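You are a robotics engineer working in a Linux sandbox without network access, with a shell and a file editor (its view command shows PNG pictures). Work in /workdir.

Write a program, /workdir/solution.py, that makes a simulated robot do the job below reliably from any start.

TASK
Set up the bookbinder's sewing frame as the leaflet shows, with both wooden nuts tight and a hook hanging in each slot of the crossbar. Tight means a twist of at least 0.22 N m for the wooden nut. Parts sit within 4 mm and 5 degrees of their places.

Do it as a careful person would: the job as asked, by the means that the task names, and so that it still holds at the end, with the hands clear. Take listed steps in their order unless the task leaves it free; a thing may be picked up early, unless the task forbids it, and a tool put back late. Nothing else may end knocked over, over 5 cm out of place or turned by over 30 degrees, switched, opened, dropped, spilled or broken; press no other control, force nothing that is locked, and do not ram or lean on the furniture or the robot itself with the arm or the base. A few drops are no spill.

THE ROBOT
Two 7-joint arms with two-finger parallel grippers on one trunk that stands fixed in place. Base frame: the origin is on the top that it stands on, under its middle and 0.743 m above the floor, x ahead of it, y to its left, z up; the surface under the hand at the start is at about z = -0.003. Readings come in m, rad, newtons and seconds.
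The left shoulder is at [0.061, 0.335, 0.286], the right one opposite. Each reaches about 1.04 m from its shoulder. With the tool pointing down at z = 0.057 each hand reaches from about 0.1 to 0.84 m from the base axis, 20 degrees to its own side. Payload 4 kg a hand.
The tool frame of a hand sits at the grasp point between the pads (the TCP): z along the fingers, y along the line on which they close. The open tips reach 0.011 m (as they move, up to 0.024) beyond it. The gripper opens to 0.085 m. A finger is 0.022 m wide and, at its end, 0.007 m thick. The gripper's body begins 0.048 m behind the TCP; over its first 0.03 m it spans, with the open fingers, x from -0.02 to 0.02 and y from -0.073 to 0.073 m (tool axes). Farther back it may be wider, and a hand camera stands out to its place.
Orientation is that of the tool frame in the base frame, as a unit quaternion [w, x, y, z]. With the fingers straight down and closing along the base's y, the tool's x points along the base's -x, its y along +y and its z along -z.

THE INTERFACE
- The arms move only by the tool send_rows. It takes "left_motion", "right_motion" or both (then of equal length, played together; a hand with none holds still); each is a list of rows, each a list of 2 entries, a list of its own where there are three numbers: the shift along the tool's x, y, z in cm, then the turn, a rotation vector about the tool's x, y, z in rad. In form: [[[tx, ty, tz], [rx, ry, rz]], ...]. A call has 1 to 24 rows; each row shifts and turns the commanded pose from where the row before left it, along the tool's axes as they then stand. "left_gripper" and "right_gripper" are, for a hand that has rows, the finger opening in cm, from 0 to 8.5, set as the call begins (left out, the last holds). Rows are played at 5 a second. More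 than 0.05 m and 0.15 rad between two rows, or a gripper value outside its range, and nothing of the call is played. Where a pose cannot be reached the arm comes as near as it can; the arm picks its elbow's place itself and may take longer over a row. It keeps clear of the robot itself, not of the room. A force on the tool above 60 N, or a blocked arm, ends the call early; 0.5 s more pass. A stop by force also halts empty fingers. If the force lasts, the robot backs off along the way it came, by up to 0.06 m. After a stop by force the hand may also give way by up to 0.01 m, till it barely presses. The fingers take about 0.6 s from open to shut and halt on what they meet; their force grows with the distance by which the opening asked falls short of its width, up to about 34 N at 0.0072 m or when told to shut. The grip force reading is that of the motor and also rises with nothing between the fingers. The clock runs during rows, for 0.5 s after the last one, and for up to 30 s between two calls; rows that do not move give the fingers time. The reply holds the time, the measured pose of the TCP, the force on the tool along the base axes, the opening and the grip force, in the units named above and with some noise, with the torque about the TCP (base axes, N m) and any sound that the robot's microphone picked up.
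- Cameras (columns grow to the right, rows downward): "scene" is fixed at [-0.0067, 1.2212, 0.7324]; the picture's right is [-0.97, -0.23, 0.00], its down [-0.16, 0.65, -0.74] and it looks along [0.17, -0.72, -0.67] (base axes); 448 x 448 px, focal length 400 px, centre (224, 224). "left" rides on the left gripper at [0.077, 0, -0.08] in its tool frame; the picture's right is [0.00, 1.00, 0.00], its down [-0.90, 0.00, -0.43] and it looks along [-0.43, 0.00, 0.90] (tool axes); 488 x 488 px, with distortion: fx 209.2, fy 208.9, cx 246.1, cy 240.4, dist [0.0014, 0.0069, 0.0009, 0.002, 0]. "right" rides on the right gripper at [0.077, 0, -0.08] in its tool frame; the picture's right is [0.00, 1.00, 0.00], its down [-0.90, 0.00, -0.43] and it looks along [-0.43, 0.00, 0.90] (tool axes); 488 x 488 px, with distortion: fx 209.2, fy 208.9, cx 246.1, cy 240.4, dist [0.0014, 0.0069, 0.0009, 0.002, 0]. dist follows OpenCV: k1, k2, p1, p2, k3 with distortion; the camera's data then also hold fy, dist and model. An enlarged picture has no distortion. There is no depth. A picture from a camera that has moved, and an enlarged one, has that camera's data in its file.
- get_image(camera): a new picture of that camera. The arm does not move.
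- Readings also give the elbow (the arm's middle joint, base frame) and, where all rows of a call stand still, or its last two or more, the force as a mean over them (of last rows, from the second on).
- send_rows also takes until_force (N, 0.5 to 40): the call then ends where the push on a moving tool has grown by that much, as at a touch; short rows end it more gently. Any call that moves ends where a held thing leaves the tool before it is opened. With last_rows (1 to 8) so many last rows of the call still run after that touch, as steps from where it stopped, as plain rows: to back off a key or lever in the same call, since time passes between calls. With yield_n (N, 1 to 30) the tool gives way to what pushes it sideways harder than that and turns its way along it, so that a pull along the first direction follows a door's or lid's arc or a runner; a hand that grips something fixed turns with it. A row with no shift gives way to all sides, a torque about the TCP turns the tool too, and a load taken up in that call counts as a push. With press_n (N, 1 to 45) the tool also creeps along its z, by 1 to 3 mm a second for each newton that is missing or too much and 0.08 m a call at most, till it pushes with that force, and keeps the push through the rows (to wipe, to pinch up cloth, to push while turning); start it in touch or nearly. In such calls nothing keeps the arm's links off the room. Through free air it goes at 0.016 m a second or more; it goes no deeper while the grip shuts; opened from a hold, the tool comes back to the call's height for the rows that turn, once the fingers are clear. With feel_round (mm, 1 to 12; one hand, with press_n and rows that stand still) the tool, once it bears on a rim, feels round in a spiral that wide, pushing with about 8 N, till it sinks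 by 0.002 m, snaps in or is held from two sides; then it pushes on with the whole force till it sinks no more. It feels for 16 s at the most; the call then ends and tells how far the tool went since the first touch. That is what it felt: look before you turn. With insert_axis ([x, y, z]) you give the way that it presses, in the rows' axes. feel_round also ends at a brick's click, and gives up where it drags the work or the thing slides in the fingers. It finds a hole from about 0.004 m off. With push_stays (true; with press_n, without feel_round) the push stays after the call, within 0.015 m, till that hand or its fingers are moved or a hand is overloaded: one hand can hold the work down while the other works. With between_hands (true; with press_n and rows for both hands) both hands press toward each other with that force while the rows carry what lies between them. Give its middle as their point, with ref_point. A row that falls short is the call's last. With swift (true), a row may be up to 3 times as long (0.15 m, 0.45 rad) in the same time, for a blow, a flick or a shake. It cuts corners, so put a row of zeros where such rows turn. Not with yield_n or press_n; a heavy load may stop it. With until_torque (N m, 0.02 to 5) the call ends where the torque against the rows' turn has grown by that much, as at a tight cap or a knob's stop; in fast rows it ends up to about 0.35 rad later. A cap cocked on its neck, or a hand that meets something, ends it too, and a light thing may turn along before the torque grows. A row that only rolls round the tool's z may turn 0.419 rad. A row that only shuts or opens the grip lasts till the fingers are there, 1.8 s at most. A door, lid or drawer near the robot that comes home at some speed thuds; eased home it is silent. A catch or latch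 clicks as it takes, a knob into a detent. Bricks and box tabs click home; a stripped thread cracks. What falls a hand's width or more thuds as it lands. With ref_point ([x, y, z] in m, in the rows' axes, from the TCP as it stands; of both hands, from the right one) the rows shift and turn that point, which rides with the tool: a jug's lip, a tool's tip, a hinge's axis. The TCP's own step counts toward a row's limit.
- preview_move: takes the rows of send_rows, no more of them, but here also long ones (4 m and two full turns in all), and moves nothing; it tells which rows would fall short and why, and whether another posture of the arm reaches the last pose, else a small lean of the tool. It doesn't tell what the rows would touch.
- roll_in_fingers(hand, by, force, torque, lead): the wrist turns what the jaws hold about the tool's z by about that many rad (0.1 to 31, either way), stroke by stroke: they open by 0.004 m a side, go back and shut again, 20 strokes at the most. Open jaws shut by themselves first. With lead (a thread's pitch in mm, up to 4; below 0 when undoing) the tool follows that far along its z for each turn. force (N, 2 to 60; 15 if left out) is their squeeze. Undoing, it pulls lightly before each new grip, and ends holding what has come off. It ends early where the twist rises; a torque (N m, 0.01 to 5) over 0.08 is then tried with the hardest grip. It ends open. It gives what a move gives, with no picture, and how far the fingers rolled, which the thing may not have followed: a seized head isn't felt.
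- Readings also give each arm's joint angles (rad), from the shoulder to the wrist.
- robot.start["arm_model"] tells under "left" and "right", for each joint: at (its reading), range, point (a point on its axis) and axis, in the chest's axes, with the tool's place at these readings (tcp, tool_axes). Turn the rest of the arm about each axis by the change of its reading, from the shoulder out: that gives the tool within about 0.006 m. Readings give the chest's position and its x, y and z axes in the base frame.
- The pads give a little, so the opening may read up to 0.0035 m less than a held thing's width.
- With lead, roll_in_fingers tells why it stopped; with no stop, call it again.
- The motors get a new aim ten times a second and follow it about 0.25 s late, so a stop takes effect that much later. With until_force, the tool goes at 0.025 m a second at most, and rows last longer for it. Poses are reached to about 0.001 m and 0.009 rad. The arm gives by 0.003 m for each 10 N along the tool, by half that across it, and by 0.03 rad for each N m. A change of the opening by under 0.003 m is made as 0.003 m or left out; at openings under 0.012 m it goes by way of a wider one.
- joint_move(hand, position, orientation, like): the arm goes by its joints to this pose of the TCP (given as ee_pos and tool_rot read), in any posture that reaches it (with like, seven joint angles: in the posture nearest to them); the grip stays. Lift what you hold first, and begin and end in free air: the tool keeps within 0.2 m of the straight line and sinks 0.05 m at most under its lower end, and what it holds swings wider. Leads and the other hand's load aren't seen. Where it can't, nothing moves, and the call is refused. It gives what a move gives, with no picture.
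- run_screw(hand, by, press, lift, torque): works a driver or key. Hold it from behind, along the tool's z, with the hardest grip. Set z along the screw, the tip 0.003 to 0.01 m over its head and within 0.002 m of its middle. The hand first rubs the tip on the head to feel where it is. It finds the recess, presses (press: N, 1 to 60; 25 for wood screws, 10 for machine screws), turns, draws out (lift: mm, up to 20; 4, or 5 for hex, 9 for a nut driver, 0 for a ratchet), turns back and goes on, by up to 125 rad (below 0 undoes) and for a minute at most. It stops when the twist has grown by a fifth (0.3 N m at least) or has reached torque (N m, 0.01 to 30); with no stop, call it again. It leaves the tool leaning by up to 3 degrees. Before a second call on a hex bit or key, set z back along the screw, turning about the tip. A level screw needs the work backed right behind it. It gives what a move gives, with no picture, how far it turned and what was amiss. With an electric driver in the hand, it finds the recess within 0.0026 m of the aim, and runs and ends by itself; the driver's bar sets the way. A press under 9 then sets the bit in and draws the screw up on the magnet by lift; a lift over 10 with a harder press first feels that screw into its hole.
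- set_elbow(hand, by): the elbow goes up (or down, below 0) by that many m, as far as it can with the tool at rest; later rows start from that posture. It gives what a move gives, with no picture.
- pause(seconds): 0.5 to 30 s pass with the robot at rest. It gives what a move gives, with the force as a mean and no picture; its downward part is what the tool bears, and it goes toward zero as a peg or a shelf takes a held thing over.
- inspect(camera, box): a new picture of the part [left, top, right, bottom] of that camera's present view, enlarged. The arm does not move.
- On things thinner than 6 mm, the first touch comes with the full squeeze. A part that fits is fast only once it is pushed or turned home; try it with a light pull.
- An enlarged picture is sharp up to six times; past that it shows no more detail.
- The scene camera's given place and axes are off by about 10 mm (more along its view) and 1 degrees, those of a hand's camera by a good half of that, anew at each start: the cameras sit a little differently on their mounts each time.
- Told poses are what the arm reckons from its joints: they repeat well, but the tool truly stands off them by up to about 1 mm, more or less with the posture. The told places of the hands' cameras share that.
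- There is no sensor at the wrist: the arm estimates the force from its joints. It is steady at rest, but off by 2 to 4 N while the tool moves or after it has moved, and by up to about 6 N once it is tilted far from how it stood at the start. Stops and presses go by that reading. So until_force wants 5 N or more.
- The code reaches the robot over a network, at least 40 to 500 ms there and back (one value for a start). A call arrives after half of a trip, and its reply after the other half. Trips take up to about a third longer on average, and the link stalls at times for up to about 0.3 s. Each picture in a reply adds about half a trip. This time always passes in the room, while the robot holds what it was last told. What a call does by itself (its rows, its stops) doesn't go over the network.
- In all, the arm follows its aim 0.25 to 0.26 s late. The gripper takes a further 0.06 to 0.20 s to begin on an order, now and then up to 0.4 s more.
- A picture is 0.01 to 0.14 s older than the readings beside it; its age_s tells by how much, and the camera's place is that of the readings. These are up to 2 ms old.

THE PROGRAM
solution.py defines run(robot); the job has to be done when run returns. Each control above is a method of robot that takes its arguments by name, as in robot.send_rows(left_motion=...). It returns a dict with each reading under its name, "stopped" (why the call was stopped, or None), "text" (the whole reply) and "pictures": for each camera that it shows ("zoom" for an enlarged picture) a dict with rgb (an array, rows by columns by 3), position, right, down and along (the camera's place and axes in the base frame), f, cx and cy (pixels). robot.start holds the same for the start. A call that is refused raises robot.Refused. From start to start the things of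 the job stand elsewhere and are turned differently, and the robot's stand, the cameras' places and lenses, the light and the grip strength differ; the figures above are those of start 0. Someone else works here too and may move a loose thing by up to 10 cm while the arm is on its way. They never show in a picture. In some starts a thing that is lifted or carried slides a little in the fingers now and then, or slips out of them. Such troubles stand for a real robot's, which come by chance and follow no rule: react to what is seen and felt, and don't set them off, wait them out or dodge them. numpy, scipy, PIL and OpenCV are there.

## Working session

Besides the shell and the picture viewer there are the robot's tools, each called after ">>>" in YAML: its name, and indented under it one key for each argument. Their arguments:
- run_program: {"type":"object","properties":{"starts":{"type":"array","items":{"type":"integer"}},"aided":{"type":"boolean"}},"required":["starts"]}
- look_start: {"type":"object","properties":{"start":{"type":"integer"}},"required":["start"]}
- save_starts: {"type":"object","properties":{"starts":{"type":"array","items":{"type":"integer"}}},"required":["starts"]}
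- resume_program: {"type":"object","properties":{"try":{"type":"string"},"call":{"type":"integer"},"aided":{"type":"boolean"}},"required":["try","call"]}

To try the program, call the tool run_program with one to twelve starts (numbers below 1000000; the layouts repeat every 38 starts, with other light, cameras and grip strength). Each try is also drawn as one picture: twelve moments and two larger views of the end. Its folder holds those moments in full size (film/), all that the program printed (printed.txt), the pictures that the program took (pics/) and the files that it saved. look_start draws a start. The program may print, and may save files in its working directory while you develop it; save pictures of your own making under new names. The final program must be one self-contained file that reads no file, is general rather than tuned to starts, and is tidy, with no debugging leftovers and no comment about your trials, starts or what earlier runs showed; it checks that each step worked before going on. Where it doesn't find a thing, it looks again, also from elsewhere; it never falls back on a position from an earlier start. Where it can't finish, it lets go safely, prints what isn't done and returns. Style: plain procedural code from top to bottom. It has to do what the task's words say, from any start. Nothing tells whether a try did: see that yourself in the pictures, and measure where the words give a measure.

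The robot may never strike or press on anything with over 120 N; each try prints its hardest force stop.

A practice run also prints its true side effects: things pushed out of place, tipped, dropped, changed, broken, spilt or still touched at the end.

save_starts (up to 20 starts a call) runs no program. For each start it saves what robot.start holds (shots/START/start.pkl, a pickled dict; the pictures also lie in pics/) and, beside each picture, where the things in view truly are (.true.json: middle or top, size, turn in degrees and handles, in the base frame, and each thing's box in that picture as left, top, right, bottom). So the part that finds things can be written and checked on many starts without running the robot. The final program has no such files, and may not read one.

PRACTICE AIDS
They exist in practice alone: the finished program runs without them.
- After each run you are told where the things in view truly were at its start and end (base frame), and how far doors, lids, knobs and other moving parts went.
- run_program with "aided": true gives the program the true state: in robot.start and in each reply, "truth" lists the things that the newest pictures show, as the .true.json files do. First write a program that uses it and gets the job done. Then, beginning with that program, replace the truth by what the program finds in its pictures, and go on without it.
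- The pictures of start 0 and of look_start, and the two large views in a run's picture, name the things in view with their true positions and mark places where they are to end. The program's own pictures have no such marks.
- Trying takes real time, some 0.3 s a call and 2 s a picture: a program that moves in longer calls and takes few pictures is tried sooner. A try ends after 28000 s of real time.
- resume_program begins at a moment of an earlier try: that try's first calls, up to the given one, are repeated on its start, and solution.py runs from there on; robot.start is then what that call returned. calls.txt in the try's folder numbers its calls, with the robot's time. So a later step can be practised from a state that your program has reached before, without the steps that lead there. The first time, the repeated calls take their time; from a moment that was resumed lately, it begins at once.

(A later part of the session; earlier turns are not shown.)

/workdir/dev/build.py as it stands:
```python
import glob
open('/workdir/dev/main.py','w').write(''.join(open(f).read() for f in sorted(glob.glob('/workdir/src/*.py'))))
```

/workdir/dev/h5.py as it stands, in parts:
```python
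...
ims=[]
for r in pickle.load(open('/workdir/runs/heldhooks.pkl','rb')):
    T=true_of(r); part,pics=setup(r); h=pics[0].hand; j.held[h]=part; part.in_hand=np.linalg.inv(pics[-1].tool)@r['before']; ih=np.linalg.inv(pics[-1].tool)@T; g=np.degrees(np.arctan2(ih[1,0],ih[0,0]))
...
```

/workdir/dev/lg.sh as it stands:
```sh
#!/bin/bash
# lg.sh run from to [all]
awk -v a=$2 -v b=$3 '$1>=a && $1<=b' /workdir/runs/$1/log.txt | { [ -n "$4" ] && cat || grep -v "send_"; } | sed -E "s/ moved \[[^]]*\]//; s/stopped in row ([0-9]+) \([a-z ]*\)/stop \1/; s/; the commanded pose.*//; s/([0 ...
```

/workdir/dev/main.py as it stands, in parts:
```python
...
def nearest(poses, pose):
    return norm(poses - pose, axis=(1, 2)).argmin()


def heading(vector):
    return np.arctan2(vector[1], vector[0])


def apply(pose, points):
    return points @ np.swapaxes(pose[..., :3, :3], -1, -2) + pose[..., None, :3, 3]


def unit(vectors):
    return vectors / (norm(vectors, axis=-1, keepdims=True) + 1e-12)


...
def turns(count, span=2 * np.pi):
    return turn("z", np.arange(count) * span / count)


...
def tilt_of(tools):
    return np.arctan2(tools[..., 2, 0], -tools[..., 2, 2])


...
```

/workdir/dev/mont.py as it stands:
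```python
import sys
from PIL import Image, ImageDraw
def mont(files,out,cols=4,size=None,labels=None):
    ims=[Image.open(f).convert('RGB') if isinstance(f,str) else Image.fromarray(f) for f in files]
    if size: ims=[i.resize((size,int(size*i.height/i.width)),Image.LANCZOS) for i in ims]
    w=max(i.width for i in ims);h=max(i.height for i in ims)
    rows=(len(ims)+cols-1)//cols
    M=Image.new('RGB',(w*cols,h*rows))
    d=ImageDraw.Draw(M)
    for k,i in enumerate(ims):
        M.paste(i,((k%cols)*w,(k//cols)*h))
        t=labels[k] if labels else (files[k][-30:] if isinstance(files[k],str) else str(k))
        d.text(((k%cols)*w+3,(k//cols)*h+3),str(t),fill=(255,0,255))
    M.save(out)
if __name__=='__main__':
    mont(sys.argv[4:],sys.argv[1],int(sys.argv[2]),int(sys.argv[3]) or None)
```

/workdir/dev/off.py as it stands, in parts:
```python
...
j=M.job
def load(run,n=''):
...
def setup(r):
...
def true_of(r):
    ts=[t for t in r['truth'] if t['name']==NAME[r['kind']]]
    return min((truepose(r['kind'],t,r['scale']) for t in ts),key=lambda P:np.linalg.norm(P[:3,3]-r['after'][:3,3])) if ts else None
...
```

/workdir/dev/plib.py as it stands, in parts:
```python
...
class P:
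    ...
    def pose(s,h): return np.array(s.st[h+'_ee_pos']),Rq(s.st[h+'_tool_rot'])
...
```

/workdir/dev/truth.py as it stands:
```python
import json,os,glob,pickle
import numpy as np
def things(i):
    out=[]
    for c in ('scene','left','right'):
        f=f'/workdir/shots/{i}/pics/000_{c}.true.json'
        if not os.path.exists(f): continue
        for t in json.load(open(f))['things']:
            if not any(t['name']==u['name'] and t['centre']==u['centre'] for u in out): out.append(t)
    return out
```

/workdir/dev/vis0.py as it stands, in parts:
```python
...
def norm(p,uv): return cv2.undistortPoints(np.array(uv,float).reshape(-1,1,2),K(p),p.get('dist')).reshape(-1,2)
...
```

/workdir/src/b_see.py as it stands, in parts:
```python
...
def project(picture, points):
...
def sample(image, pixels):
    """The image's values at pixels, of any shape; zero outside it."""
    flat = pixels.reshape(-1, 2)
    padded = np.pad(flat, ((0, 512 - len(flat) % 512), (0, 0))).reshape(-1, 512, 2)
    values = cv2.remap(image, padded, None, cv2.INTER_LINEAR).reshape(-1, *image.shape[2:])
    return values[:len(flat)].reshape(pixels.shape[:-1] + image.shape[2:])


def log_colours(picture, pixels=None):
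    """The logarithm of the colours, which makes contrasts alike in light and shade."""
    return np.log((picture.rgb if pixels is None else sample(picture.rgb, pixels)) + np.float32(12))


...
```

```bash
cd /workdir; for r in 18 19 21 35 15 4 34 29; do echo == $r; grep -E "let_nut_go|until_torque|> tighten|!! tighten" runs/029_start$r/log.txt | awk '/until_torque/{ if ($0 ~ /torque grew/) {match($0,/row [0-9]+/); s="S" substr($0,RSTART+4,RLENGTH-4) ":"} else s=""} /let_nut_go/{printf "%s%s ", s, $NF; s=""} /tighten/{printf "\n%s ", $2}' | grep -v '^!! $' | head -6; echo; done; tail -20 runs/029_start33/printed.txt | cut -c1-200
```

```text
== 18

> 0.04 0.02 0.04 0.01 0.00 0.01 S7:-0.11 S3:-0.04 S3:-0.05 S3:-0.05 S3:-0.07 
> S3:-0.02 S3:-0.10 S3:-0.02 S3:-0.04 S3:-0.03 S3:-0.02 S3:-0.03 S2:-0.04 S3:-0.02 S3:-0.05 S3:-0.02 
> S3:-0.01 S3:-0.02 S3:-0.09 S3:-0.01 S3:-0.01 S3:-0.03 S3:-0.02 S3:-0.02 S3:-0.04 S3:-0.03 S3:-0.03 
> S3:-0.02 S3:-0.04 S11:-0.18 S3:0.00 S3:-0.03 S3:-0.02 S3:-0.03 S3:-0.01 S3:-0.06 S3:-0.01 S3:0.00 
> S3:-0.01 S3:-0.03 S3:-0.07 S3:-0.05 S3:0.00 S3:-0.01 S3:-0.04 S3:-0.02 S3:-0.04 S3:-0.02 S3:-0.03 

== 19

> -0.01 0.11 0.02 0.05 0.20 0.03 0.01 0.03 0.09 0.00 S14:-0.03 S21:0.00 S9:-0.09 S5:-0.05 
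> S4:0.04 S4:-0.01 S3:-0.03 S4:0.01 0.35 
> 0.03 -0.02 0.02 -0.02 -0.07 -0.10 0.01 S19:-0.26 S5:-0.03 S3:-0.23 S4:0.02 
> S3:-0.29 0.86 

== 21

> -0.01 -0.13 0.00 0.23 -0.02 -0.10 0.03 -0.23 S14:-0.08 S2:-0.13 S7:-0.08 S3:-0.03 
> S2:-0.04 S2:-0.04 S19:0.01 S3:0.00 S6:-0.02 S3:-0.08 S14:-0.03 0.01 S14:0.03 S2:0.02 S2:0.07 
> S7:-0.03 S2:-0.02 S2:0.03 S3:-0.02 0.14 0.20 S5:-0.06 S22:0.00 S3:0.02 S7:-0.09 S2:-0.01 S3:-0.03 
> S11:-0.02 S3:-0.01 S3:-0.02 S3:-0.07 S3:0.06 S3:-0.16 S3:0.00 S3:-0.04 S3:-0.02 S3:-0.04 S3:-0.03 
> S3:0.02 S3:-0.11 S3:-0.08 S3:-0.01 S3:-0.04 S7:-0.01 S3:-0.01 S3:-0.02 S2:-0.03 S3:-0.13 S3:-0.08 

== 35

> 0.03 -0.06 0.18 0.03 0.02 0.04 0.07 0.04 S13:-0.09 S5:-0.02 S5:0.01 S5:0.02 
> S5:-0.05 S5:-0.03 S5:-0.03 S5:-0.01 S5:0.01 S3:-0.40 S5:-0.02 S5:0.02 S5:-0.03 S5:-0.08 S5:-0.01 
> S5:0.01 S3:-0.38 S5:-0.05 S5:0.01 S5:0.01 S5:-0.03 S5:-0.02 S5:-0.03 S5:0.00 S5:-0.02 S5:-0.02 
> S5:0.00 S5:0.00 S5:0.00 S5:0.02 S5:-0.05 S5:-0.02 S5:0.01 S5:0.07 S5:-0.04 S5:-0.03 S6:-0.12 
> S5:0.03 S5:-0.01 S5:-0.01 S5:0.01 S5:-0.02 S5:-0.05 S5:-0.02 S5:0.01 S5:-0.03 S5:-0.01 S5:-0.01 

== 15

> 0.06 -0.04 0.07 0.08 0.03 0.06 -0.11 0.04 0.76 
> 0.24 -0.03 0.01 0.00 0.06 -0.10 -0.11 -0.10 0.67 

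== 4

> 0.05 -0.09 -0.01 -0.04 0.02 0.05 0.01 0.22 0.39 
> -0.01 0.09 -0.14 -0.03 0.03 0.07 0.01 -0.09 S16:-0.01 S15:0.11 0.38 

== 34

> 0.02 0.01 -0.01 0.05 0.04 0.01 S22:-0.03 0.12 0.41 
> 0.02 0.01 0.00 -0.05 0.01 0.04 0.11 0.49 

== 29

> -0.04 0.02 -0.04 0.10 0.10 0.00 0.05 -0.02 0.06 S9:-0.03 0.38 
> -0.06 0.06 -0.01 -0.04 0.10 0.02 0.17 0.02 -0.09 0.00 S10:0.10 0.17 0.47 

Trouble: the nut does not come tight
Trouble: the nut does not come tight
Trouble: the nut does not come tight
Trouble: the nut does not come tight
Trouble: the nut does not come tight
Trouble: the nut does not come tight
Trouble: the nut does not come tight
stopped by the wrapper
```

```bash
cd /workdir; python dev/stats.py '029*'; dev/lg.sh 029_start4 960 1500
```

```text
bed      base   n 28 sup 0.91 min 0.73 | xy 1.1 max 2.6 | z -0.0 [-2.4 1.7] | yaw 0.3 max 0.6 | tilt 0.0 max 0.0
crossbar base   n 48 sup 0.75 min 0.63 | xy 1.0 max 2.9 | z 0.1 [-2.1 2.3] | yaw 0.4 max 0.6 | tilt 0.0 max 0.0
crossbar held   n  9 sup 0.81 min 0.67 | xy 0.8 max 1.7 | z -0.4 [-1.7 0.5] | yaw 0.3 max 0.6 | tilt 0.3 max 1.0
crossbar rest   n 23 sup 0.90 min 0.80 | xy 0.8 max 2.5 | z 0.7 [-0.5 1.7] | yaw 0.2 max 0.5 | tilt 0.0 max 0.0
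crossbar rest*  n  9 sup 0.78 min 0.66 | xy 1.1 max 2.0 | z 0.5 [-0.3 1.8] | yaw 0.3 max 0.6 | tilt 0.0 max 0.0
('crossbar', 'short') [-2.2, -1.9, -1.9, -1.8, -1.8, -1.3, -1.1, -0.5, 0.4]
hook     held   n 33 sup 0.88 min 0.68 | xy 1.0 max 2.8 | z -0.2 [-2.3 1.8] | yaw 0.6 max 177.4 | tilt 0.8 max 2.0
hook     rest   n 38 sup 0.89 min 0.61 | xy 0.7 max 2.6 | z 0.1 [-2.0 1.3] | yaw 0.3 max 1.0 | tilt 0.0 max 7.2
hook     rest*  n 18 sup 0.85 min 0.67 | xy 0.7 max 1.6 | z 0.7 [-2.0 3.2] | yaw 0.6 max 1.5 | tilt 0.0 max 0.0
('hook', 'short') [-1.6, -0.9, -0.6, -0.6, -0.5, -0.4, -0.2, 0.5, 0.5, 0.6, 0.6, 1.9]
nut      held   n 17 sup 0.69 min 0.49 | xy 0.7 max 1.3 | z -0.1 [-1.2 1.0] | yaw 0.2 max 0.4 | tilt 1.2 max 6.5
nut      rest   n 42 sup 0.74 min 0.54 | xy 0.7 max 1.6 | z -0.1 [-1.5 1.4] | yaw 0.0 max 0.3 | tilt 0.0 max 0.9
nut      rest*  n 97 sup 0.72 min 0.60 | xy 0.7 max 1.8 | z -0.2 [-1.9 1.7] | yaw 0.2 max 0.5 | tilt 0.0 max 0.0
('nut', 'short') [-1.   6.1  9.2 10.  11.5 12.4 12.8 12.9]
upright  held   n 19 sup 0.84 min 0.72 | xy 1.0 max 3.1 | z -0.5 [-1.5 0.8] | yaw 0.5 max 2.1 | tilt 0.2 max 0.5
upright  rest   n 65 sup 0.85 min 0.75 | xy 0.8 max 2.1 | z -0.3 [-2.2 1.1] | yaw 0.4 max 38.0 | tilt 0.0 max 0.6
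('upright', 'short') [-2.7 -2.2 -1.6 -1.4 -0.6  0.5  0.7  1.2]
 968.5 < let_nut_go -0.03
 991.6 < let_nut_go 0.03
1011.8 < let_nut_go 0.07
1033.3 < let_nut_go 0.01
1055.0 < let_nut_go -0.09
1070.0 < let_nut_go -0.01
1090.8 < let_nut_go 0.11
1104.5 < let_nut_go 0.38
1118.8 rest nut sup 0.69 at [511. 200. 229.] err [0.3 0.6 0.5] yaw 0.2 tilt 0.0/0
1118.8 > pick_up hook hook
1131.7 rest hook sup 0.91 at [193. 104. 57.] err [0.3 0.3 0.4] yaw -0.5 tilt 0.0/0
1140.1 rest hook sup 0.95 at [193. 105. 57.] err [0.2 0.7 0.4] yaw 0.4 tilt 0.0/0
1145.7 < pick_up left tilt -0
1145.7 > put_down left hook
1160.4 held hook sup 0.88 at [365. 355. 302.] err [1.6 0.2 0.4] yaw 0.1 tilt 1.5/0
1160.4 base crossbar sup 0.75 at [413. 305. 205.] err [ 1.3 -1. -0.3] yaw 0.5 tilt 0.0/0
1181.4 held hook sup 0.94 at [368. 354. 300.] err [-0.4 0. 0. ] yaw -177.4 tilt 2.3/1
1181.4 base crossbar sup 0.72 at [413. 305. 205.] err [ 1.2 -0.9 -0. ] yaw 0.5 tilt 0.0/0
1202.3 held hook sup 0.85 at [367. 355. 302.] err [ 1.1 -0.1 -0.3] yaw -0.7 tilt 1.4/1
1202.3 base crossbar sup 0.77 at [413. 305. 205.] err [ 1.2 -0.9 0. ] yaw 0.5 tilt 0.0/0
1223.3 held hook sup 0.93 at [367. 355. 300.] err [-1.1 0.5 0.1] yaw -176.5 tilt 1.2/1
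1223.3 base crossbar sup 0.70 at [413. 305. 204.] err [ 0.9 -0.8 -0.9] yaw 0.5 tilt 0.0/0
1223.3 !! put_down the hook does not go in state 2
1231.2 > put_down left hook
1247.6 held hook sup 0.88 at [366. 354. 301.] err [ 0.4 -0.6 0.5] yaw -0.9 tilt 1.7/1
1247.6 base crossbar sup 0.76 at [413. 305. 204.] err [ 1.1 -1. -0.5] yaw 0.5 tilt 0.0/0
1268.8 held hook sup 0.93 at [366. 354. 299.] err [-0.8 0.2 -0.5] yaw 0.5 tilt 1.4/1
1268.8 base crossbar sup 0.69 at [413. 305. 204.] err [ 0.8 -0.7 -0.5] yaw 0.5 tilt 0.0/0
1285.5 < lower short -0.6
1298.5 rest hook sup 0.89 at [366. 355. 195.] err [0.4 0.7 1.3] yaw 1.5 tilt 0.0/0
1298.5 > pick_up hook hook
1312.3 rest hook sup 0.84 at [224. 155. 58.] err [ 0.5 -0.4 0.5] yaw 0.3 tilt 0.0/0
1320.7 rest hook sup 0.90 at [224. 155. 58.] err [ 0.4 -0.4 0.5] yaw 0.4 tilt 0.0/0
1326.3 < pick_up left tilt -0
1326.3 > put_down left hook
1336.2 held hook sup 0.92 at [460. 255. 301.] err [-0.2 -0.1 0.6] yaw 0.4 tilt 1.4/0
1336.2 base crossbar sup 0.74 at [411. 307. 206.] err [-1.3 1.2 0.6] yaw 0.4 tilt 0.0/0
1357.7 held hook sup 0.87 at [458. 258. 301.] err [-0.4 1.2 0.1] yaw 0.4 tilt 0.2/1
1357.7 base crossbar sup 0.78 at [411. 307. 206.] err [-0.9 0.8 0.8] yaw 0.5 tilt 0.0/0
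1374.3 < lower short -0.6
1387.3 rest hook sup 0.92 at [457. 258. 195.] err [0.3 0. 1.5] yaw 0.5 tilt 0.0/0
1387.3 > pick_up hook hook
1400.1 rest hook sup 0.90 at [255. 205. 58.] err [ 0.2 -0.4 1. ] yaw 0.6 tilt 0.0/0
1408.3 rest hook sup 0.95 at [255. 205. 58.] err [ 0.3 -0.3 1. ] yaw 0.3 tilt 0.0/0
1413.8 < pick_up left tilt -0
1413.8 > put_down left hook
1426.0 held hook sup 0.84 at [411. 308. 301.] err [0.1 0.6 0.3] yaw -0.6 tilt 0.3/0
1426.0 base crossbar sup 0.68 at [412. 306. 206.] err [ 0. -0.2 0.8] yaw 0.5 tilt 0.0/0
1448.4 held hook sup 0.88 at [412. 305. 301.] err [ 0.2 -0.9 0.1] yaw -0.4 tilt 1.0/0
1448.4 base crossbar sup 0.71 at [412. 306. 205.] err [-0.1 0.2 0.2] yaw 0.4 tilt 0.0/0
1465.0 < lower short -0.4
1477.8 rest hook sup 0.92 at [412. 307. 196.] err [0.4 0.3 1.5] yaw -0.6 tilt 0.0/0
1477.8 > look_at crossbar 
1487.3 rest nut sup 0.84 at [512. 199. 229.] err [ 0.9 -0.1 0.1] yaw 0.4 tilt 0.0/0
1487.3 rest nut sup 0.70 at [312. 410. 229.] err [-1. 0.2 -0.1] yaw 0.4 tilt 0.0/0
1487.3 rest hook sup 0.89 at [412. 307. 196.] err [ 0.4 -0. 1.7] yaw -0.6 tilt 0.0/0
1487.3 rest hook sup 0.89 at [457. 259. 195.] err [0.3 0.8 1.5] yaw 0.4 tilt 0.0/0
1487.3 rest hook sup 0.77 at [366. 354. 196.] err [0.5 0.3 1.9] yaw 1.4 tilt 0.0/0
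1494.4 end; real 2186 s, cpu 261 s, 363 MB
```

```bash
cd /workdir; cat dev/v.py; ls runs | awk -F_ '{print $1}' | uniq -c | tail -14; du -sh runs; df -h . | tail -1; dev/lg.sh 029_start21 1850 2100
```

```text
"""v.py run tag:kind:index[:pic,pic] ... : overlays of recorded fits"""
from off import *
R=recs(sys.argv[1]); ims=[]
for a in sys.argv[2:]:
    a=a.split(':'); r=[r for r in R if r['tag']==a[0] and r['kind']==a[1]][int(a[2])]; part,pics=setup(r); part.pose=r['after']
    names=[part.kind]+{'upright':['tenon'],'hook':['shank']}.get(part.kind,[])
    ims+=[draw(pics[int(k)],part,names,1) for k in (a[3].split(',') if len(a)>3 else range(len(pics)))]
mont(ims,'/tmp/a.png',min(4,len(ims)))
     12 014
      4 018
      6 020
      4 021
      5 022
      1 023
      4 024
      8 025
     12 026
      1 027
      1 028
     10 029
      1 drops.pkl
      1 heldhooks.pkl
11G	runs
/dev/vda        252G   13G   69G  16% /
1860.5 held hook sup 0.92 at [263. 120. 279.] err [ 0.2 -0.2 -1.4] yaw -0.3 tilt 0.3/0
1860.5 base crossbar sup 0.70 at [263. 119. 186.] err [-0.1 -0.4 -1.3] yaw -0.4 tilt 0.0/0
1882.0 held hook sup 0.93 at [263. 118. 278.] err [ 0.9 -0.9 -0.9] yaw 0.5 tilt 1.0/0
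1882.0 base crossbar sup 0.79 at [263. 118. 185.] err [ 0.3 -1.2 -1.6] yaw -0.4 tilt 0.0/0
1898.9 < lower short 0.6
1912.1 rest hook sup 0.90 at [263. 118. 176.] err [ 0.8 -0.3 -1.6] yaw -0.4 tilt 0.0/0
1912.1 > pick_up hook hook
1924.9 rest hook sup 0.88 at [ 59. -144. 50.] err [-0.1 0.2 -1.3] yaw -0.3 tilt 0.0/0
1933.1 rest hook sup 0.96 at [ 59. -144. 50.] err [-0.1 0.1 -1.3] yaw -0.6 tilt 0.0/0
1938.9 < pick_up left tilt -17
1938.9 > put_down left hook
1951.2 held hook sup 0.94 at [318. 90. 276.] err [-0.5 1.7 -1.8] yaw 0.8 tilt 1.1/0
1951.2 base crossbar sup 0.75 at [262. 120. 186.] err [-1. 0.9 -1.4] yaw -0.4 tilt 0.0/0
1951.2 REFUSED joint_move it found no way there; nothing [0.43, 0.0, 0.0, 1.83, -0.19, 1.09, -2.42]
1973.1 held hook sup 0.88 at [318. 91. 277.] err [ 1.8 -2.2 -1.6] yaw -175.6 tilt 0.7/1
1973.1 base crossbar sup 0.77 at [262. 120. 187.] err [-1. 0.7 0.1] yaw -0.4 tilt 0.0/0
1994.1 held hook sup 0.93 at [318. 90. 280.] err [-0.2 1. -2.3] yaw 0.6 tilt 2.2/2
1994.1 base crossbar sup 0.77 at [262. 120. 186.] err [-0.9 0.8 -1.2] yaw -0.4 tilt 0.0/0
1994.1 REFUSED joint_move it found no way there; nothing [0.41, -0.01, -0.0, 1.86, -0.22, 1.07, -2.4]
2016.2 held hook sup 0.92 at [318. 91. 279.] err [ 1.4 -1.4 -1.2] yaw -175.5 tilt 1.3/0
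2016.2 base crossbar sup 0.81 at [262. 119. 186.] err [-0.6 -0. -0.7] yaw -0.4 tilt 0.0/0
2016.2 !! put_down the hook does not go in state 6
2016.2 end; real 2822 s, cpu 244 s, 365 MB
```

```bash
cd /workdir/dev; python v.py 029_start4 held:hook:0:1,4 held:hook:1:1,4 && cp /tmp/a.png /tmp/a4.png; python v.py 029_start21 held:hook:-2:1,4 held:hook:-1:1,4; python -c "
import cv2,numpy as np
a=cv2.imread('/tmp/a4.png');b=cv2.imread('/tmp/a.png');cv2.imwrite('/tmp/b.png',np.vstack([a,b]))"
```

```text
(no output)
```

View /tmp/b.png

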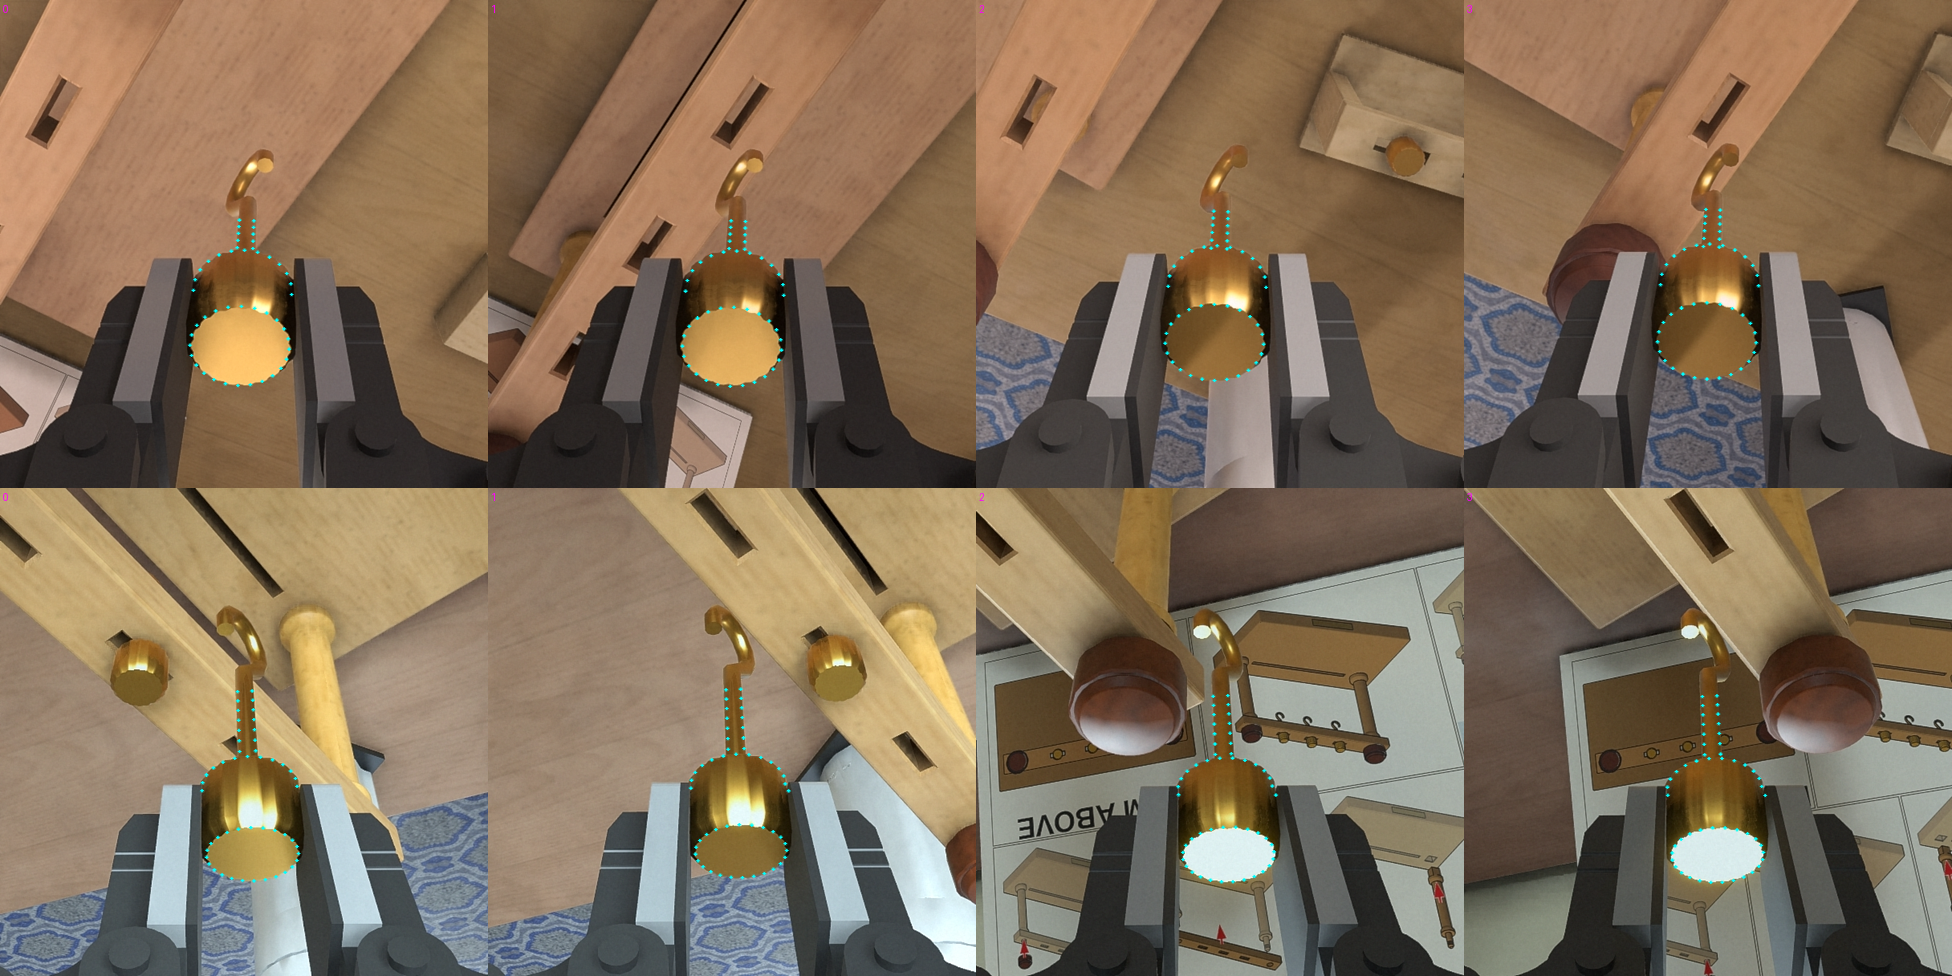

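```bash
cd /workdir/dev; cat > bow1.py <<'E'
from off import *
out=[]
for run in sorted(os.listdir('/workdir/runs')):
    if run[:3] in('025','026','029','027','028') and os.path.isdir('/workdir/runs/'+run):
        for f in sorted(glob.glob(f'/workdir/runs/{run}/fits*.pkl')):
            try: rs=pickle.load(open(f,'rb'))
            except Exception: continue
            for r in rs:
                if r['kind']=='hook' and r['tag']=='held' and r['truth']:
                    r['run']=run; r['pictures']=[(h,dict(d,rgb=np.asarray(d['rgb'],np.uint8)),rd) for h,d,rd in r['pictures']]; out.append(r)
pickle.dump(out,open('/workdir/runs/held2.pkl','wb')); print(len(out))
import collections; print(collections.Counter(r['run'] for r in out))
E
python bow1.py; ls -la ../runs/*.pkl; python - <<'E'
import sys; sys.path.insert(0,'/workdir/dev')
from truth import things
for i in range(38):
    try: T=things(i if i!=9 else 47)
    except Exception as e: print(i,e); continue
    print(i,[round(t['yaw']) for t in T if t['name']=='tape hook'],[round(t['yaw']) for t in T if 'stand' in t['name'] or 'rack' in t['name']],end='; ')
E
```

```text
57
Counter({'029_start4': 10, '026_start31': 6, '026_start32': 6, '026_start37': 6, '026_start4': 6, '029_start19': 6, '029_start21': 6, '029_start15': 5, '029_start29': 4, '029_start34': 2})
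-rw-r--r-- 1 agent agent 114699096 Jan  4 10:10 ../runs/drops.pkl
-rw-r--r-- 1 agent agent 245059083 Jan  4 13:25 ../runs/held2.pkl
-rw-r--r-- 1 agent agent 249308623 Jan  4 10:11 ../runs/heldhooks.pkl
0 [-103, -103, -103] [-103]; 1 [-77, -77] [-95, -77]; 2 [-103, -103, -103] [-103, -128]; 3 [-125, -125, -125] [-125, -129]; 4 [-122, -122, -122] [-122]; 5 [-120, -120, -120] [-128, -120]; 6 [-85, -85, -85] [-85, -90]; 7 [-84, -84, -84] [-91]; 8 [-70, -70, -70] [-70]; 9 [-98, -98, -98] [-98]; 10 [-115, -115, -115] [-85, -115]; 11 [-122, -122, -122] [-122, -133]; 12 [-162, -162, -162] [-162, 50]; 13 [-72, -72, -72] [-72, -90]; 14 [-153, -153, -153] [-153, -130]; 15 [-75, -75, -75] [-75]; 16 [-149, -149, -149] [-149]; 17 [-89, -89, -89] [-89]; 18 [-87, -87, -87] [-87]; 19 [-99, -99, -99] []; 20 [-164, -164, -164] [-164, 43]; 21 [-129, -129, -129] [-133]; 22 [-118, -118, -118] [-118]; 23 [-136, -136, -136] [-134, -136]; 24 [-110, -110, -110] [-110]; 25 [-109, -109, -109] [-109, -95]; 26 [-118, -118, -118] [-94, -118]; 27 [-80, -80, -80] [-80]; 28 [-112, -112, -112] [-130, -112]; 29 [-106, -106, -106] [-89, -106]; 30 [-138, -138, -138] [-131]; 31 [-83, -83, -83] [-83]; 32 [-108, -108, -108] [-108]; 33 [-76, -76, -76] []; 34 [-145, -145, -145] [-145]; 35 [-84, -84, -84] [-84]; 36 [-160, -160, -160] [-160, -131]; 37 [-79, -79, -79] [-79, -89]; 
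```

```bash
cd /workdir/dev; cat > bow2.py <<'E'
from off import *
from numpy.linalg import norm,inv
from scipy.ndimage import gaussian_filter1d
R=pickle.load(open('/workdir/runs/held2.pkl','rb'))
R0=pickle.load(open('/workdir/runs/heldhooks.pkl','rb')); print(type(R0),len(R0),type(R0[0]),R0[0].keys() if isinstance(R0[0],dict) else len(R0[0]))
size,thickness,play=240,16,6
def patches(part,pictures):
    poses,pixel=part.pose@M.turns(360),M.WIRE_THICKNESS*j.scale/thickness
    wires=M.apply(poses,M.WIRE*j.scale); middle,span=wires.mean((0,1)),(np.arange(size)-size/2)*pixel; out=[]
    for picture in pictures:
        eye=picture.pose[:3,3]; sight=middle-eye; across=M.unit(np.cross(part.pose[:3,2],sight)); axes=np.stack([across,np.cross(M.unit(sight),across)])
        pixels=M.project(picture,middle+span[:,None]*axes[0]+span[:,None,None]*axes[1])
        patch=np.uint8(np.clip(80*(M.log_colours(picture,pixels)-2.45),0,255))
        outlines=((wires-eye)@axes.T)*(sight@sight)/((wires-eye)@sight)[...,None]/pixel+size/2-play
        out.append((patch,M.sample(picture.past_palm,pixels),outlines))
    return out
D=[]
for r in R+[x if isinstance(x,dict) else x[-1] for x in R0]:
    part,pics=setup(r); part.pose=r['after']; t=true_of(r)
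    if t is None or norm((t-part.pose)[:3,3])>.008: continue
    k=M.nearest(part.pose@M.turns(360),t); tool=pics[-1].tool
    D.append(dict(run=r.get('run',''),true=k,P=patches(part,[p for p in pics if p.focal[0]>1.4*pics[0].focal[0]]),f=[round(p.focal[0]) for p in pics],tilt=np.degrees(M.tilt_of(tool)),grip=np.degrees(M.heading((inv(t)@tool)[:3,0]))))
pickle.dump(D,open('/workdir/runs/bows.pkl','wb')); print(len(D),D[0]['f'],D[-1]['f'])
E
python bow2.py
```

```text
<class 'list'> 58 <class 'dict'> dict_keys(['tag', 'kind', 'before', 'after', 'support', 'pictures', 'truth', 'scale', 'table', 'mount', 'others', 'held', 'run'])
115 [209, 784, 1092, 209, 772, 1094] [209, 684, 1073, 209, 684, 1072]
```

```bash
cd /workdir/dev; cat > bow3.py <<'E'
import pickle,numpy as np,cv2,sys
from numpy.linalg import norm
from scipy.ndimage import gaussian_filter1d
from mont import mont
D=pickle.load(open('/workdir/runs/bows.pkl','rb'))
size,thickness,play=240,16,6
def masks(o): return [np.float32(cv2.polylines(np.zeros((size-2*play,)*2,np.uint8),[np.int32(16*p)],False,255,thickness-1,cv2.LINE_AA,4))/255 for p in o[::3]]
def con(patch): return norm(cv2.absdiff(patch,cv2.medianBlur(patch,5*thickness+1)),axis=-1)
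def score(c,ms): return np.array([cv2.matchTemplate(np.float32(c),m,cv2.TM_CCORR).max() for m in ms])/thickness**2
def rep(s,k):
    s=gaussian_filter1d(s,.7,mode='wrap'); d=np.abs((np.arange(120)*3-k+180)%360-180); return s[d<25].max()-s[d>=25].max(), d[np.where(d<25,s,-1e9).argmax()]
rows=[];ims=[]
for n,d in enumerate(D):
    P=d['P']; main=[P[0],P[len(P)//2]]; ms=masks(main[0][2])
    cs=[np.clip(con(p)/16-1,-1,1)*v for p,v,o in main]
    diff=norm(np.float32(cv2.GaussianBlur(main[0][0],(0,0),2))-cv2.GaussianBlur(main[1][0],(0,0),2),axis=-1)
    r=[rep((score(cs[0],ms)+score(cs[1],ms))/2,d['true']),rep(score(np.minimum(*cs),ms),d['true']),rep(score(np.maximum(*cs)-np.clip(diff/12-.5,0,2),ms),d['true']),rep(score(np.mean(cs,0)+.3-np.clip(diff/16-.5,0,1),ms),d['true'])]
    rows.append(r)
    if min(x[0] for x in r)<.3:
        print(n,d['run'],'tilt %.0f grip %.0f'%(d['tilt'],d['grip']),' '.join('%5.2f/%d'%x for x in r))
        if n<57 and len(ims)<24: ims+=[main[0][0],main[1][0],np.dstack([np.uint8(np.clip(diff*6,0,255))]*3)]
rows=np.array(rows); print(np.percentile(rows[:57,:,0],[0,5,25,50],axis=0).round(2),np.percentile(rows[:57,:,1],[50,90,100],axis=0))
mont(ims,'/tmp/a.png',6)
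E
time python bow3.py
```

```text
1 026_start31 tilt -0 grip 146  0.88/1  1.18/2  0.44/2  0.17/1
2 026_start31 tilt -0 grip 34  2.46/0  2.47/0  0.27/0  1.78/0
3 026_start31 tilt -1 grip 33  2.28/1  2.17/1 -0.05/4  2.13/1
8 026_start32 tilt 0 grip 146  1.30/0  1.72/0  0.21/0  1.27/0
10 026_start32 tilt 0 grip 147  0.90/0  1.41/0  0.50/0  0.25/0
20 026_start4 tilt -0 grip 147  1.50/0  1.65/0 -0.05/24  1.21/0
28 029_start15 tilt -0 grip 147  1.04/0  2.03/0  0.15/0  0.28/0
29 029_start19 tilt -9 grip 34  2.31/0  2.13/0  0.20/0  1.87/0
30 029_start19 tilt -8 grip 34  2.21/1  1.72/1 -0.22/22  1.61/1
33 029_start19 tilt -17 grip 34  2.29/1  2.15/1 -1.05/4  1.26/1
37 029_start21 tilt -17 grip 146 -0.15/1  1.58/1 -0.04/5  0.31/2
38 029_start21 tilt -16 grip 147 -1.74/16 -1.45/1  0.21/5 -0.75/2
39 029_start21 tilt -16 grip 147 -0.12/1  1.45/1  1.65/5  1.02/2
40 029_start21 tilt -18 grip 147 -2.09/7 -2.11/1  1.17/2 -1.13/1
42 029_start29 tilt -1 grip 147  1.15/0  1.86/0 -0.28/24  1.41/3
48 029_start4 tilt 2 grip -147 -0.13/0  1.04/3  0.95/3  0.51/0
50 029_start4 tilt 1 grip -147  0.22/1  1.19/1  1.96/1  0.95/1
52 029_start4 tilt 1 grip -147  0.26/1  1.06/1  1.38/1  0.62/1
54 029_start4 tilt 1 grip 147  0.52/0  1.45/0 -0.26/0  0.06/0
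57 022_start12 tilt 0 grip 180 -0.17/0 -0.13/0 -0.17/0 -0.31/0
59 022_start12 tilt 0 grip -179 -0.15/0 -0.00/0 -0.09/0 -0.10/0
60 022_start15 tilt -0 grip 114 -1.64/23 -3.94/22 -5.26/22 -4.51/22
61 022_start15 tilt 11 grip 123 -3.51/24 -3.62/24 -6.40/24 -4.47/24
62 022_start16 tilt -17 grip 180 -0.47/3  0.14/0  0.46/0  0.21/0
63 022_start16 tilt -26 grip 179 -0.50/3  0.03/0  0.12/3 -0.06/3
64 024_start15 tilt -8 grip 13 -0.01/4  1.03/1  0.85/13  0.58/4
65 024_start15 tilt -9 grip -165 -0.66/2  0.49/1  0.18/1  0.25/1
66 024_start15 tilt 0 grip 8  0.89/4  0.81/1  0.27/2  0.70/1
68 024_start15 tilt 0 grip 177 -0.17/2 -0.07/2  0.05/11 -0.09/2
69 024_start15 tilt 0 grip 6  0.28/2  0.18/1 -0.04/2  0.15/2
70 024_start15 tilt 2 grip 5  0.22/2  0.15/1  0.04/1  0.14/4
71 024_start15 tilt -0 grip 9  0.45/3  0.34/3  0.04/0  0.27/0
72 024_start15 tilt 3 grip 9  0.53/4  0.47/4  0.04/2  0.29/1
73 024_start15 tilt -0 grip 10  0.48/3  0.39/3 -0.13/3  0.10/0
74 024_start15 tilt 2 grip 10  0.48/3  0.30/3  0.14/0  0.31/0
78 024_start15 tilt -0 grip 1  0.78/3  0.65/3  0.17/0  0.58/3
79 024_start15 tilt 0 grip 166  0.08/1  0.41/1  0.73/4  0.19/1
80 024_start15 tilt -0 grip 180 -0.20/2  0.07/2  0.15/2  0.03/2
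87 024_start18 tilt -6 grip -33  2.52/1  2.51/1 -0.69/2  1.21/1
88 024_start18 tilt -6 grip -33  2.53/0  2.53/0 -0.02/3  1.69/0
93 024_start18 tilt -26 grip 148  0.27/1  1.38/1  3.32/1  2.02/1
95 024_start18 tilt -29 grip 147  0.24/0  1.14/0  2.14/3  0.98/0
96 024_start18 tilt -30 grip 147  0.83/1  2.09/1 -0.92/22  1.82/1
97 024_start18 tilt -34 grip 145  0.90/1  1.97/1  0.28/1  0.48/1
100 024_start18 tilt -48 grip 145  0.15/1  1.32/1  1.40/7  1.41/4
101 024_start19 tilt -9 grip -12  1.77/3  1.33/0 -0.03/15  0.78/0
102 024_start19 tilt -4 grip -12  1.89/3  1.48/0 -0.08/12  0.84/0
104 024_start9 tilt -0 grip 165 -0.04/0  0.39/0  0.83/3  0.44/3
106 024_start9 tilt -0 grip -13  1.15/4  0.82/1 -0.30/5  0.34/1
109 024_start9 tilt 0 grip 11  1.83/4  1.70/4  0.10/8  1.75/1
110 024_start9 tilt -0 grip 164  0.06/2  0.48/1  0.91/4  0.77/1
111 024_start9 tilt -2 grip 165 -0.14/2  0.19/1  0.81/1  0.57/1
112 024_start9 tilt -0 grip 165  0.00/0  0.15/0  1.11/3  0.70/0
113 024_start9 tilt -0 grip 16  2.40/3  2.20/0 -0.62/6  1.23/0
114 024_start9 tilt -0 grip 167 -0.06/0  0.26/0  0.42/3  0.39/0
[[-2.09 -2.11 -1.05 -1.13]
 [-0.14  0.93 -0.23  0.15]
 [ 0.7   1.22  0.44  0.55]
 [ 1.17  1.52  1.38  1.41]] [[ 1.   1.   1.   1. ]
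 [ 1.   1.   5.4  2. ]
 [16.   3.  24.   4. ]]
real	1m30.770s
user	1m30.815s
sys	0m0.180s
```

View /tmp/a.png

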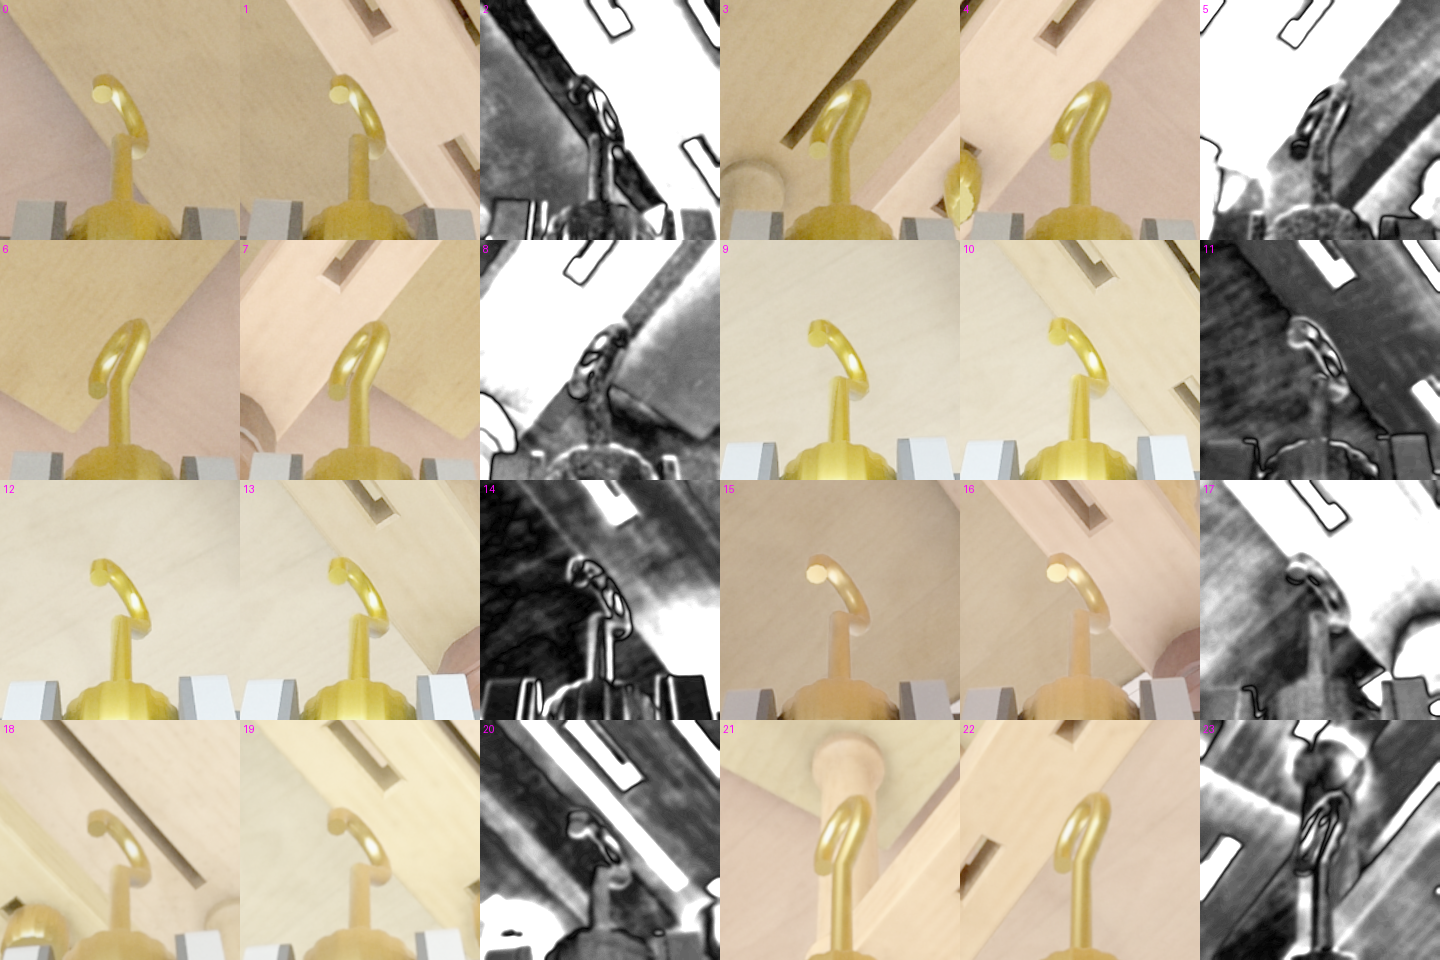

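```bash
cd /workdir/dev; cat > bow4.py <<'E'
exec(open('bow3.py').read().split('rows=[]')[0])
rows=[];ims=[]
W=np.float32([.5,.5,-1])
for n,d in enumerate(D):
    if n in(60,61) or not 25<abs(d['grip'])<155: continue
    P=d['P']; main=[P[0],P[len(P)//2]]; ms=masks(main[0][2])
    ds=[np.float32(p)-cv2.medianBlur(p,5*thickness+1) for p,v,o in main]; v=main[0][1]
    full=[norm(x,axis=-1) for x in ds]; ch=[x@W for x in ds]; ab=[np.float32(p)@W for p,_,_ in main]
    V=[np.min([np.clip(x/16-1,-1,1) for x in full],0),
       np.min([np.clip(x/8-1,-1,1) for x in ch],0),
       np.min([np.clip((x+y)/24-1,-1,1) for x,y in zip(full,ch)],0),
       np.min([np.clip(np.minimum(x/16-1,(a-25)/10),-1,1) for x,a in zip(full,ab)],0),
       np.min([np.clip(np.minimum(x/16-1,y/8+.5),-1,1) for x,y in zip(full,ch)],0)]
    r=[rep(score(c*v,ms),d['true']) for c in V]
    rows.append(r)
    if min(x[0] for x in r)<.6:
        print(n,d['run'],'tilt %.0f grip %.0f'%(d['tilt'],d['grip']),' '.join('%5.2f/%d'%x for x in r))
        if len(ims)<35: ims+=[main[0][0],main[1][0]]+[np.dstack([np.uint8(127*c+127)]*3) for c in V]
rows=np.array(rows); print(np.percentile(rows[:,:,0],[0,5,25,50],axis=0).round(2),np.percentile(rows[:,:,1],[50,90,100],axis=0))
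mont(ims,'/tmp/a.png',7)
E
time python bow4.py
```

```text
38 029_start21 tilt -16 grip 147 -1.45/1  1.25/5  1.41/2  1.96/1  1.52/2
40 029_start21 tilt -18 grip 147 -2.11/1  1.89/2  0.73/2  1.59/2  1.96/2
[[-2.11  0.89  0.73  0.68  0.69]
 [ 0.98  1.52  1.33  0.98  1.03]
 [ 1.31  1.81  1.57  1.37  1.36]
 [ 1.74  2.06  1.98  1.81  1.76]] [[1.  1.  1.  1.  1. ]
 [1.3 3.  2.  2.  2. ]
 [4.  5.  4.  4.  4. ]]
real	1m2.004s
user	1m2.008s
sys	0m0.172s
```

View /tmp/a.png

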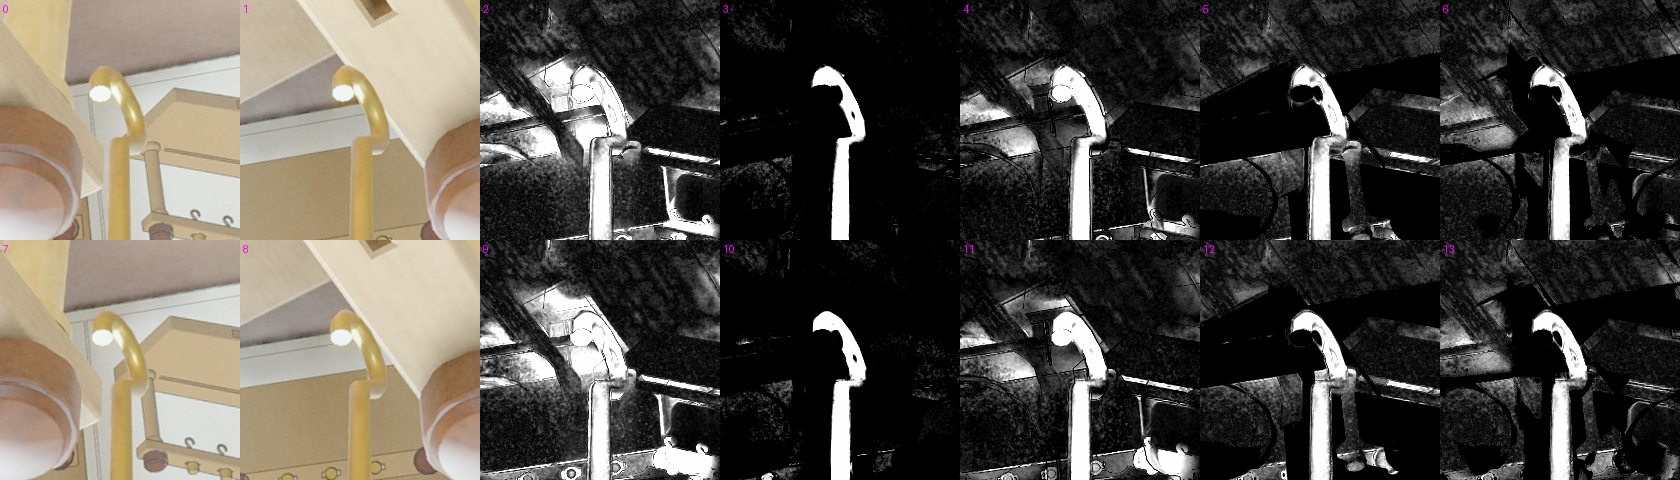

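```bash
cd /workdir/dev; cat > bow5.py <<'E'
exec(open('bow3.py').read().split('rows=[]')[0])
rows=[];ims=[]
W=np.float32([.5,.5,-1])
for n,d in enumerate(D):
    if n in(60,61) or not 25<abs(d['grip'])<155: continue
    ks=(d['true']+np.r_[-14:15,180-30:180+31:2])%360; S=0
    for p,v,o in d['P']:
        ms=[np.float32(cv2.polylines(np.zeros((size-2*play,)*2,np.uint8),[np.int32(16*q)],False,255,thickness-1,cv2.LINE_AA,4))/255 for q in o[ks]]
        x=np.float32(p)-cv2.medianBlur(p,5*thickness+1); f=norm(x,axis=-1); c=x@W
        V=[np.clip(f/16-1,-1,1),np.clip(c/8-1,-1,1),np.clip(np.minimum(f/16-1,c/8+.5),-1,1),np.clip(np.minimum(f/16-1,c/8-.3),-1,1),np.clip(c/12-1,-1,1)]
        S=S+np.array([score(c*v,ms) for c in V])/len(d['P'])
    S=np.vstack([S,(S[0]+S[1])/2,(S[0]+2*S[1])/3])
    r=[(s[:29].max()-s[29:].max(),abs(gaussian_filter1d(s[:29],2).argmax()-14)) for s in S]
    rows.append(r)
    if min(x[0] for x in r[1:])<.4: print(n,d['run'],'tilt %.0f grip %.0f'%(d['tilt'],d['grip']),' '.join('%5.2f/%d'%x for x in r))
rows=np.array(rows); print(np.percentile(rows[:,:,0],[0,5,25,50],axis=0).round(2),np.percentile(rows[:,:,1],[50,90,100],axis=0),rows[:,:,1].mean(0))
E
time python bow5.py
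```

```text
25 029_start15 tilt 1 grip 146  0.53/1  0.96/3  0.17/2  0.40/3  1.05/4  0.79/1  0.86/1
36 029_start21 tilt -9 grip 147  0.73/0  0.61/2  0.39/2  0.46/2  0.93/2  0.69/1  0.68/1
38 029_start21 tilt -16 grip 147 -1.28/14  1.36/4  1.35/3  1.46/3  1.30/4 -0.01/0  0.45/1
40 029_start21 tilt -18 grip 147 -1.50/7  1.56/1  1.30/1  1.46/1  1.51/1 -0.01/0  0.51/0
48 029_start4 tilt 2 grip -147 -0.39/1  1.28/1  0.18/1  0.85/1  1.38/2  0.45/1  0.73/1
50 029_start4 tilt 1 grip -147 -0.06/1  1.25/1  0.30/1  0.84/1  1.31/2  0.60/1  0.82/1
52 029_start4 tilt 1 grip -147  0.01/1  1.29/1  0.35/1  0.83/1  1.37/2  0.65/1  0.87/1
[[-1.5   0.61  0.17  0.4   0.93 -0.01  0.45]
 [ 0.    1.03  0.39  0.71  1.11  0.65  0.79]
 [ 0.62  1.34  0.92  1.08  1.36  0.93  1.11]
 [ 1.    1.55  1.25  1.32  1.54  1.25  1.32]] [[ 0.   1.   0.   1.   1.   0.   1. ]
 [ 1.   1.3  1.   1.   2.   1.   1. ]
 [14.   5.   4.   4.   5.   5.   5. ]] [0.80769231 0.75641026 0.58974359 0.67948718 0.84615385 0.56410256
 0.67948718]
real	2m5.002s
user	2m4.750s
sys	0m0.383s
```

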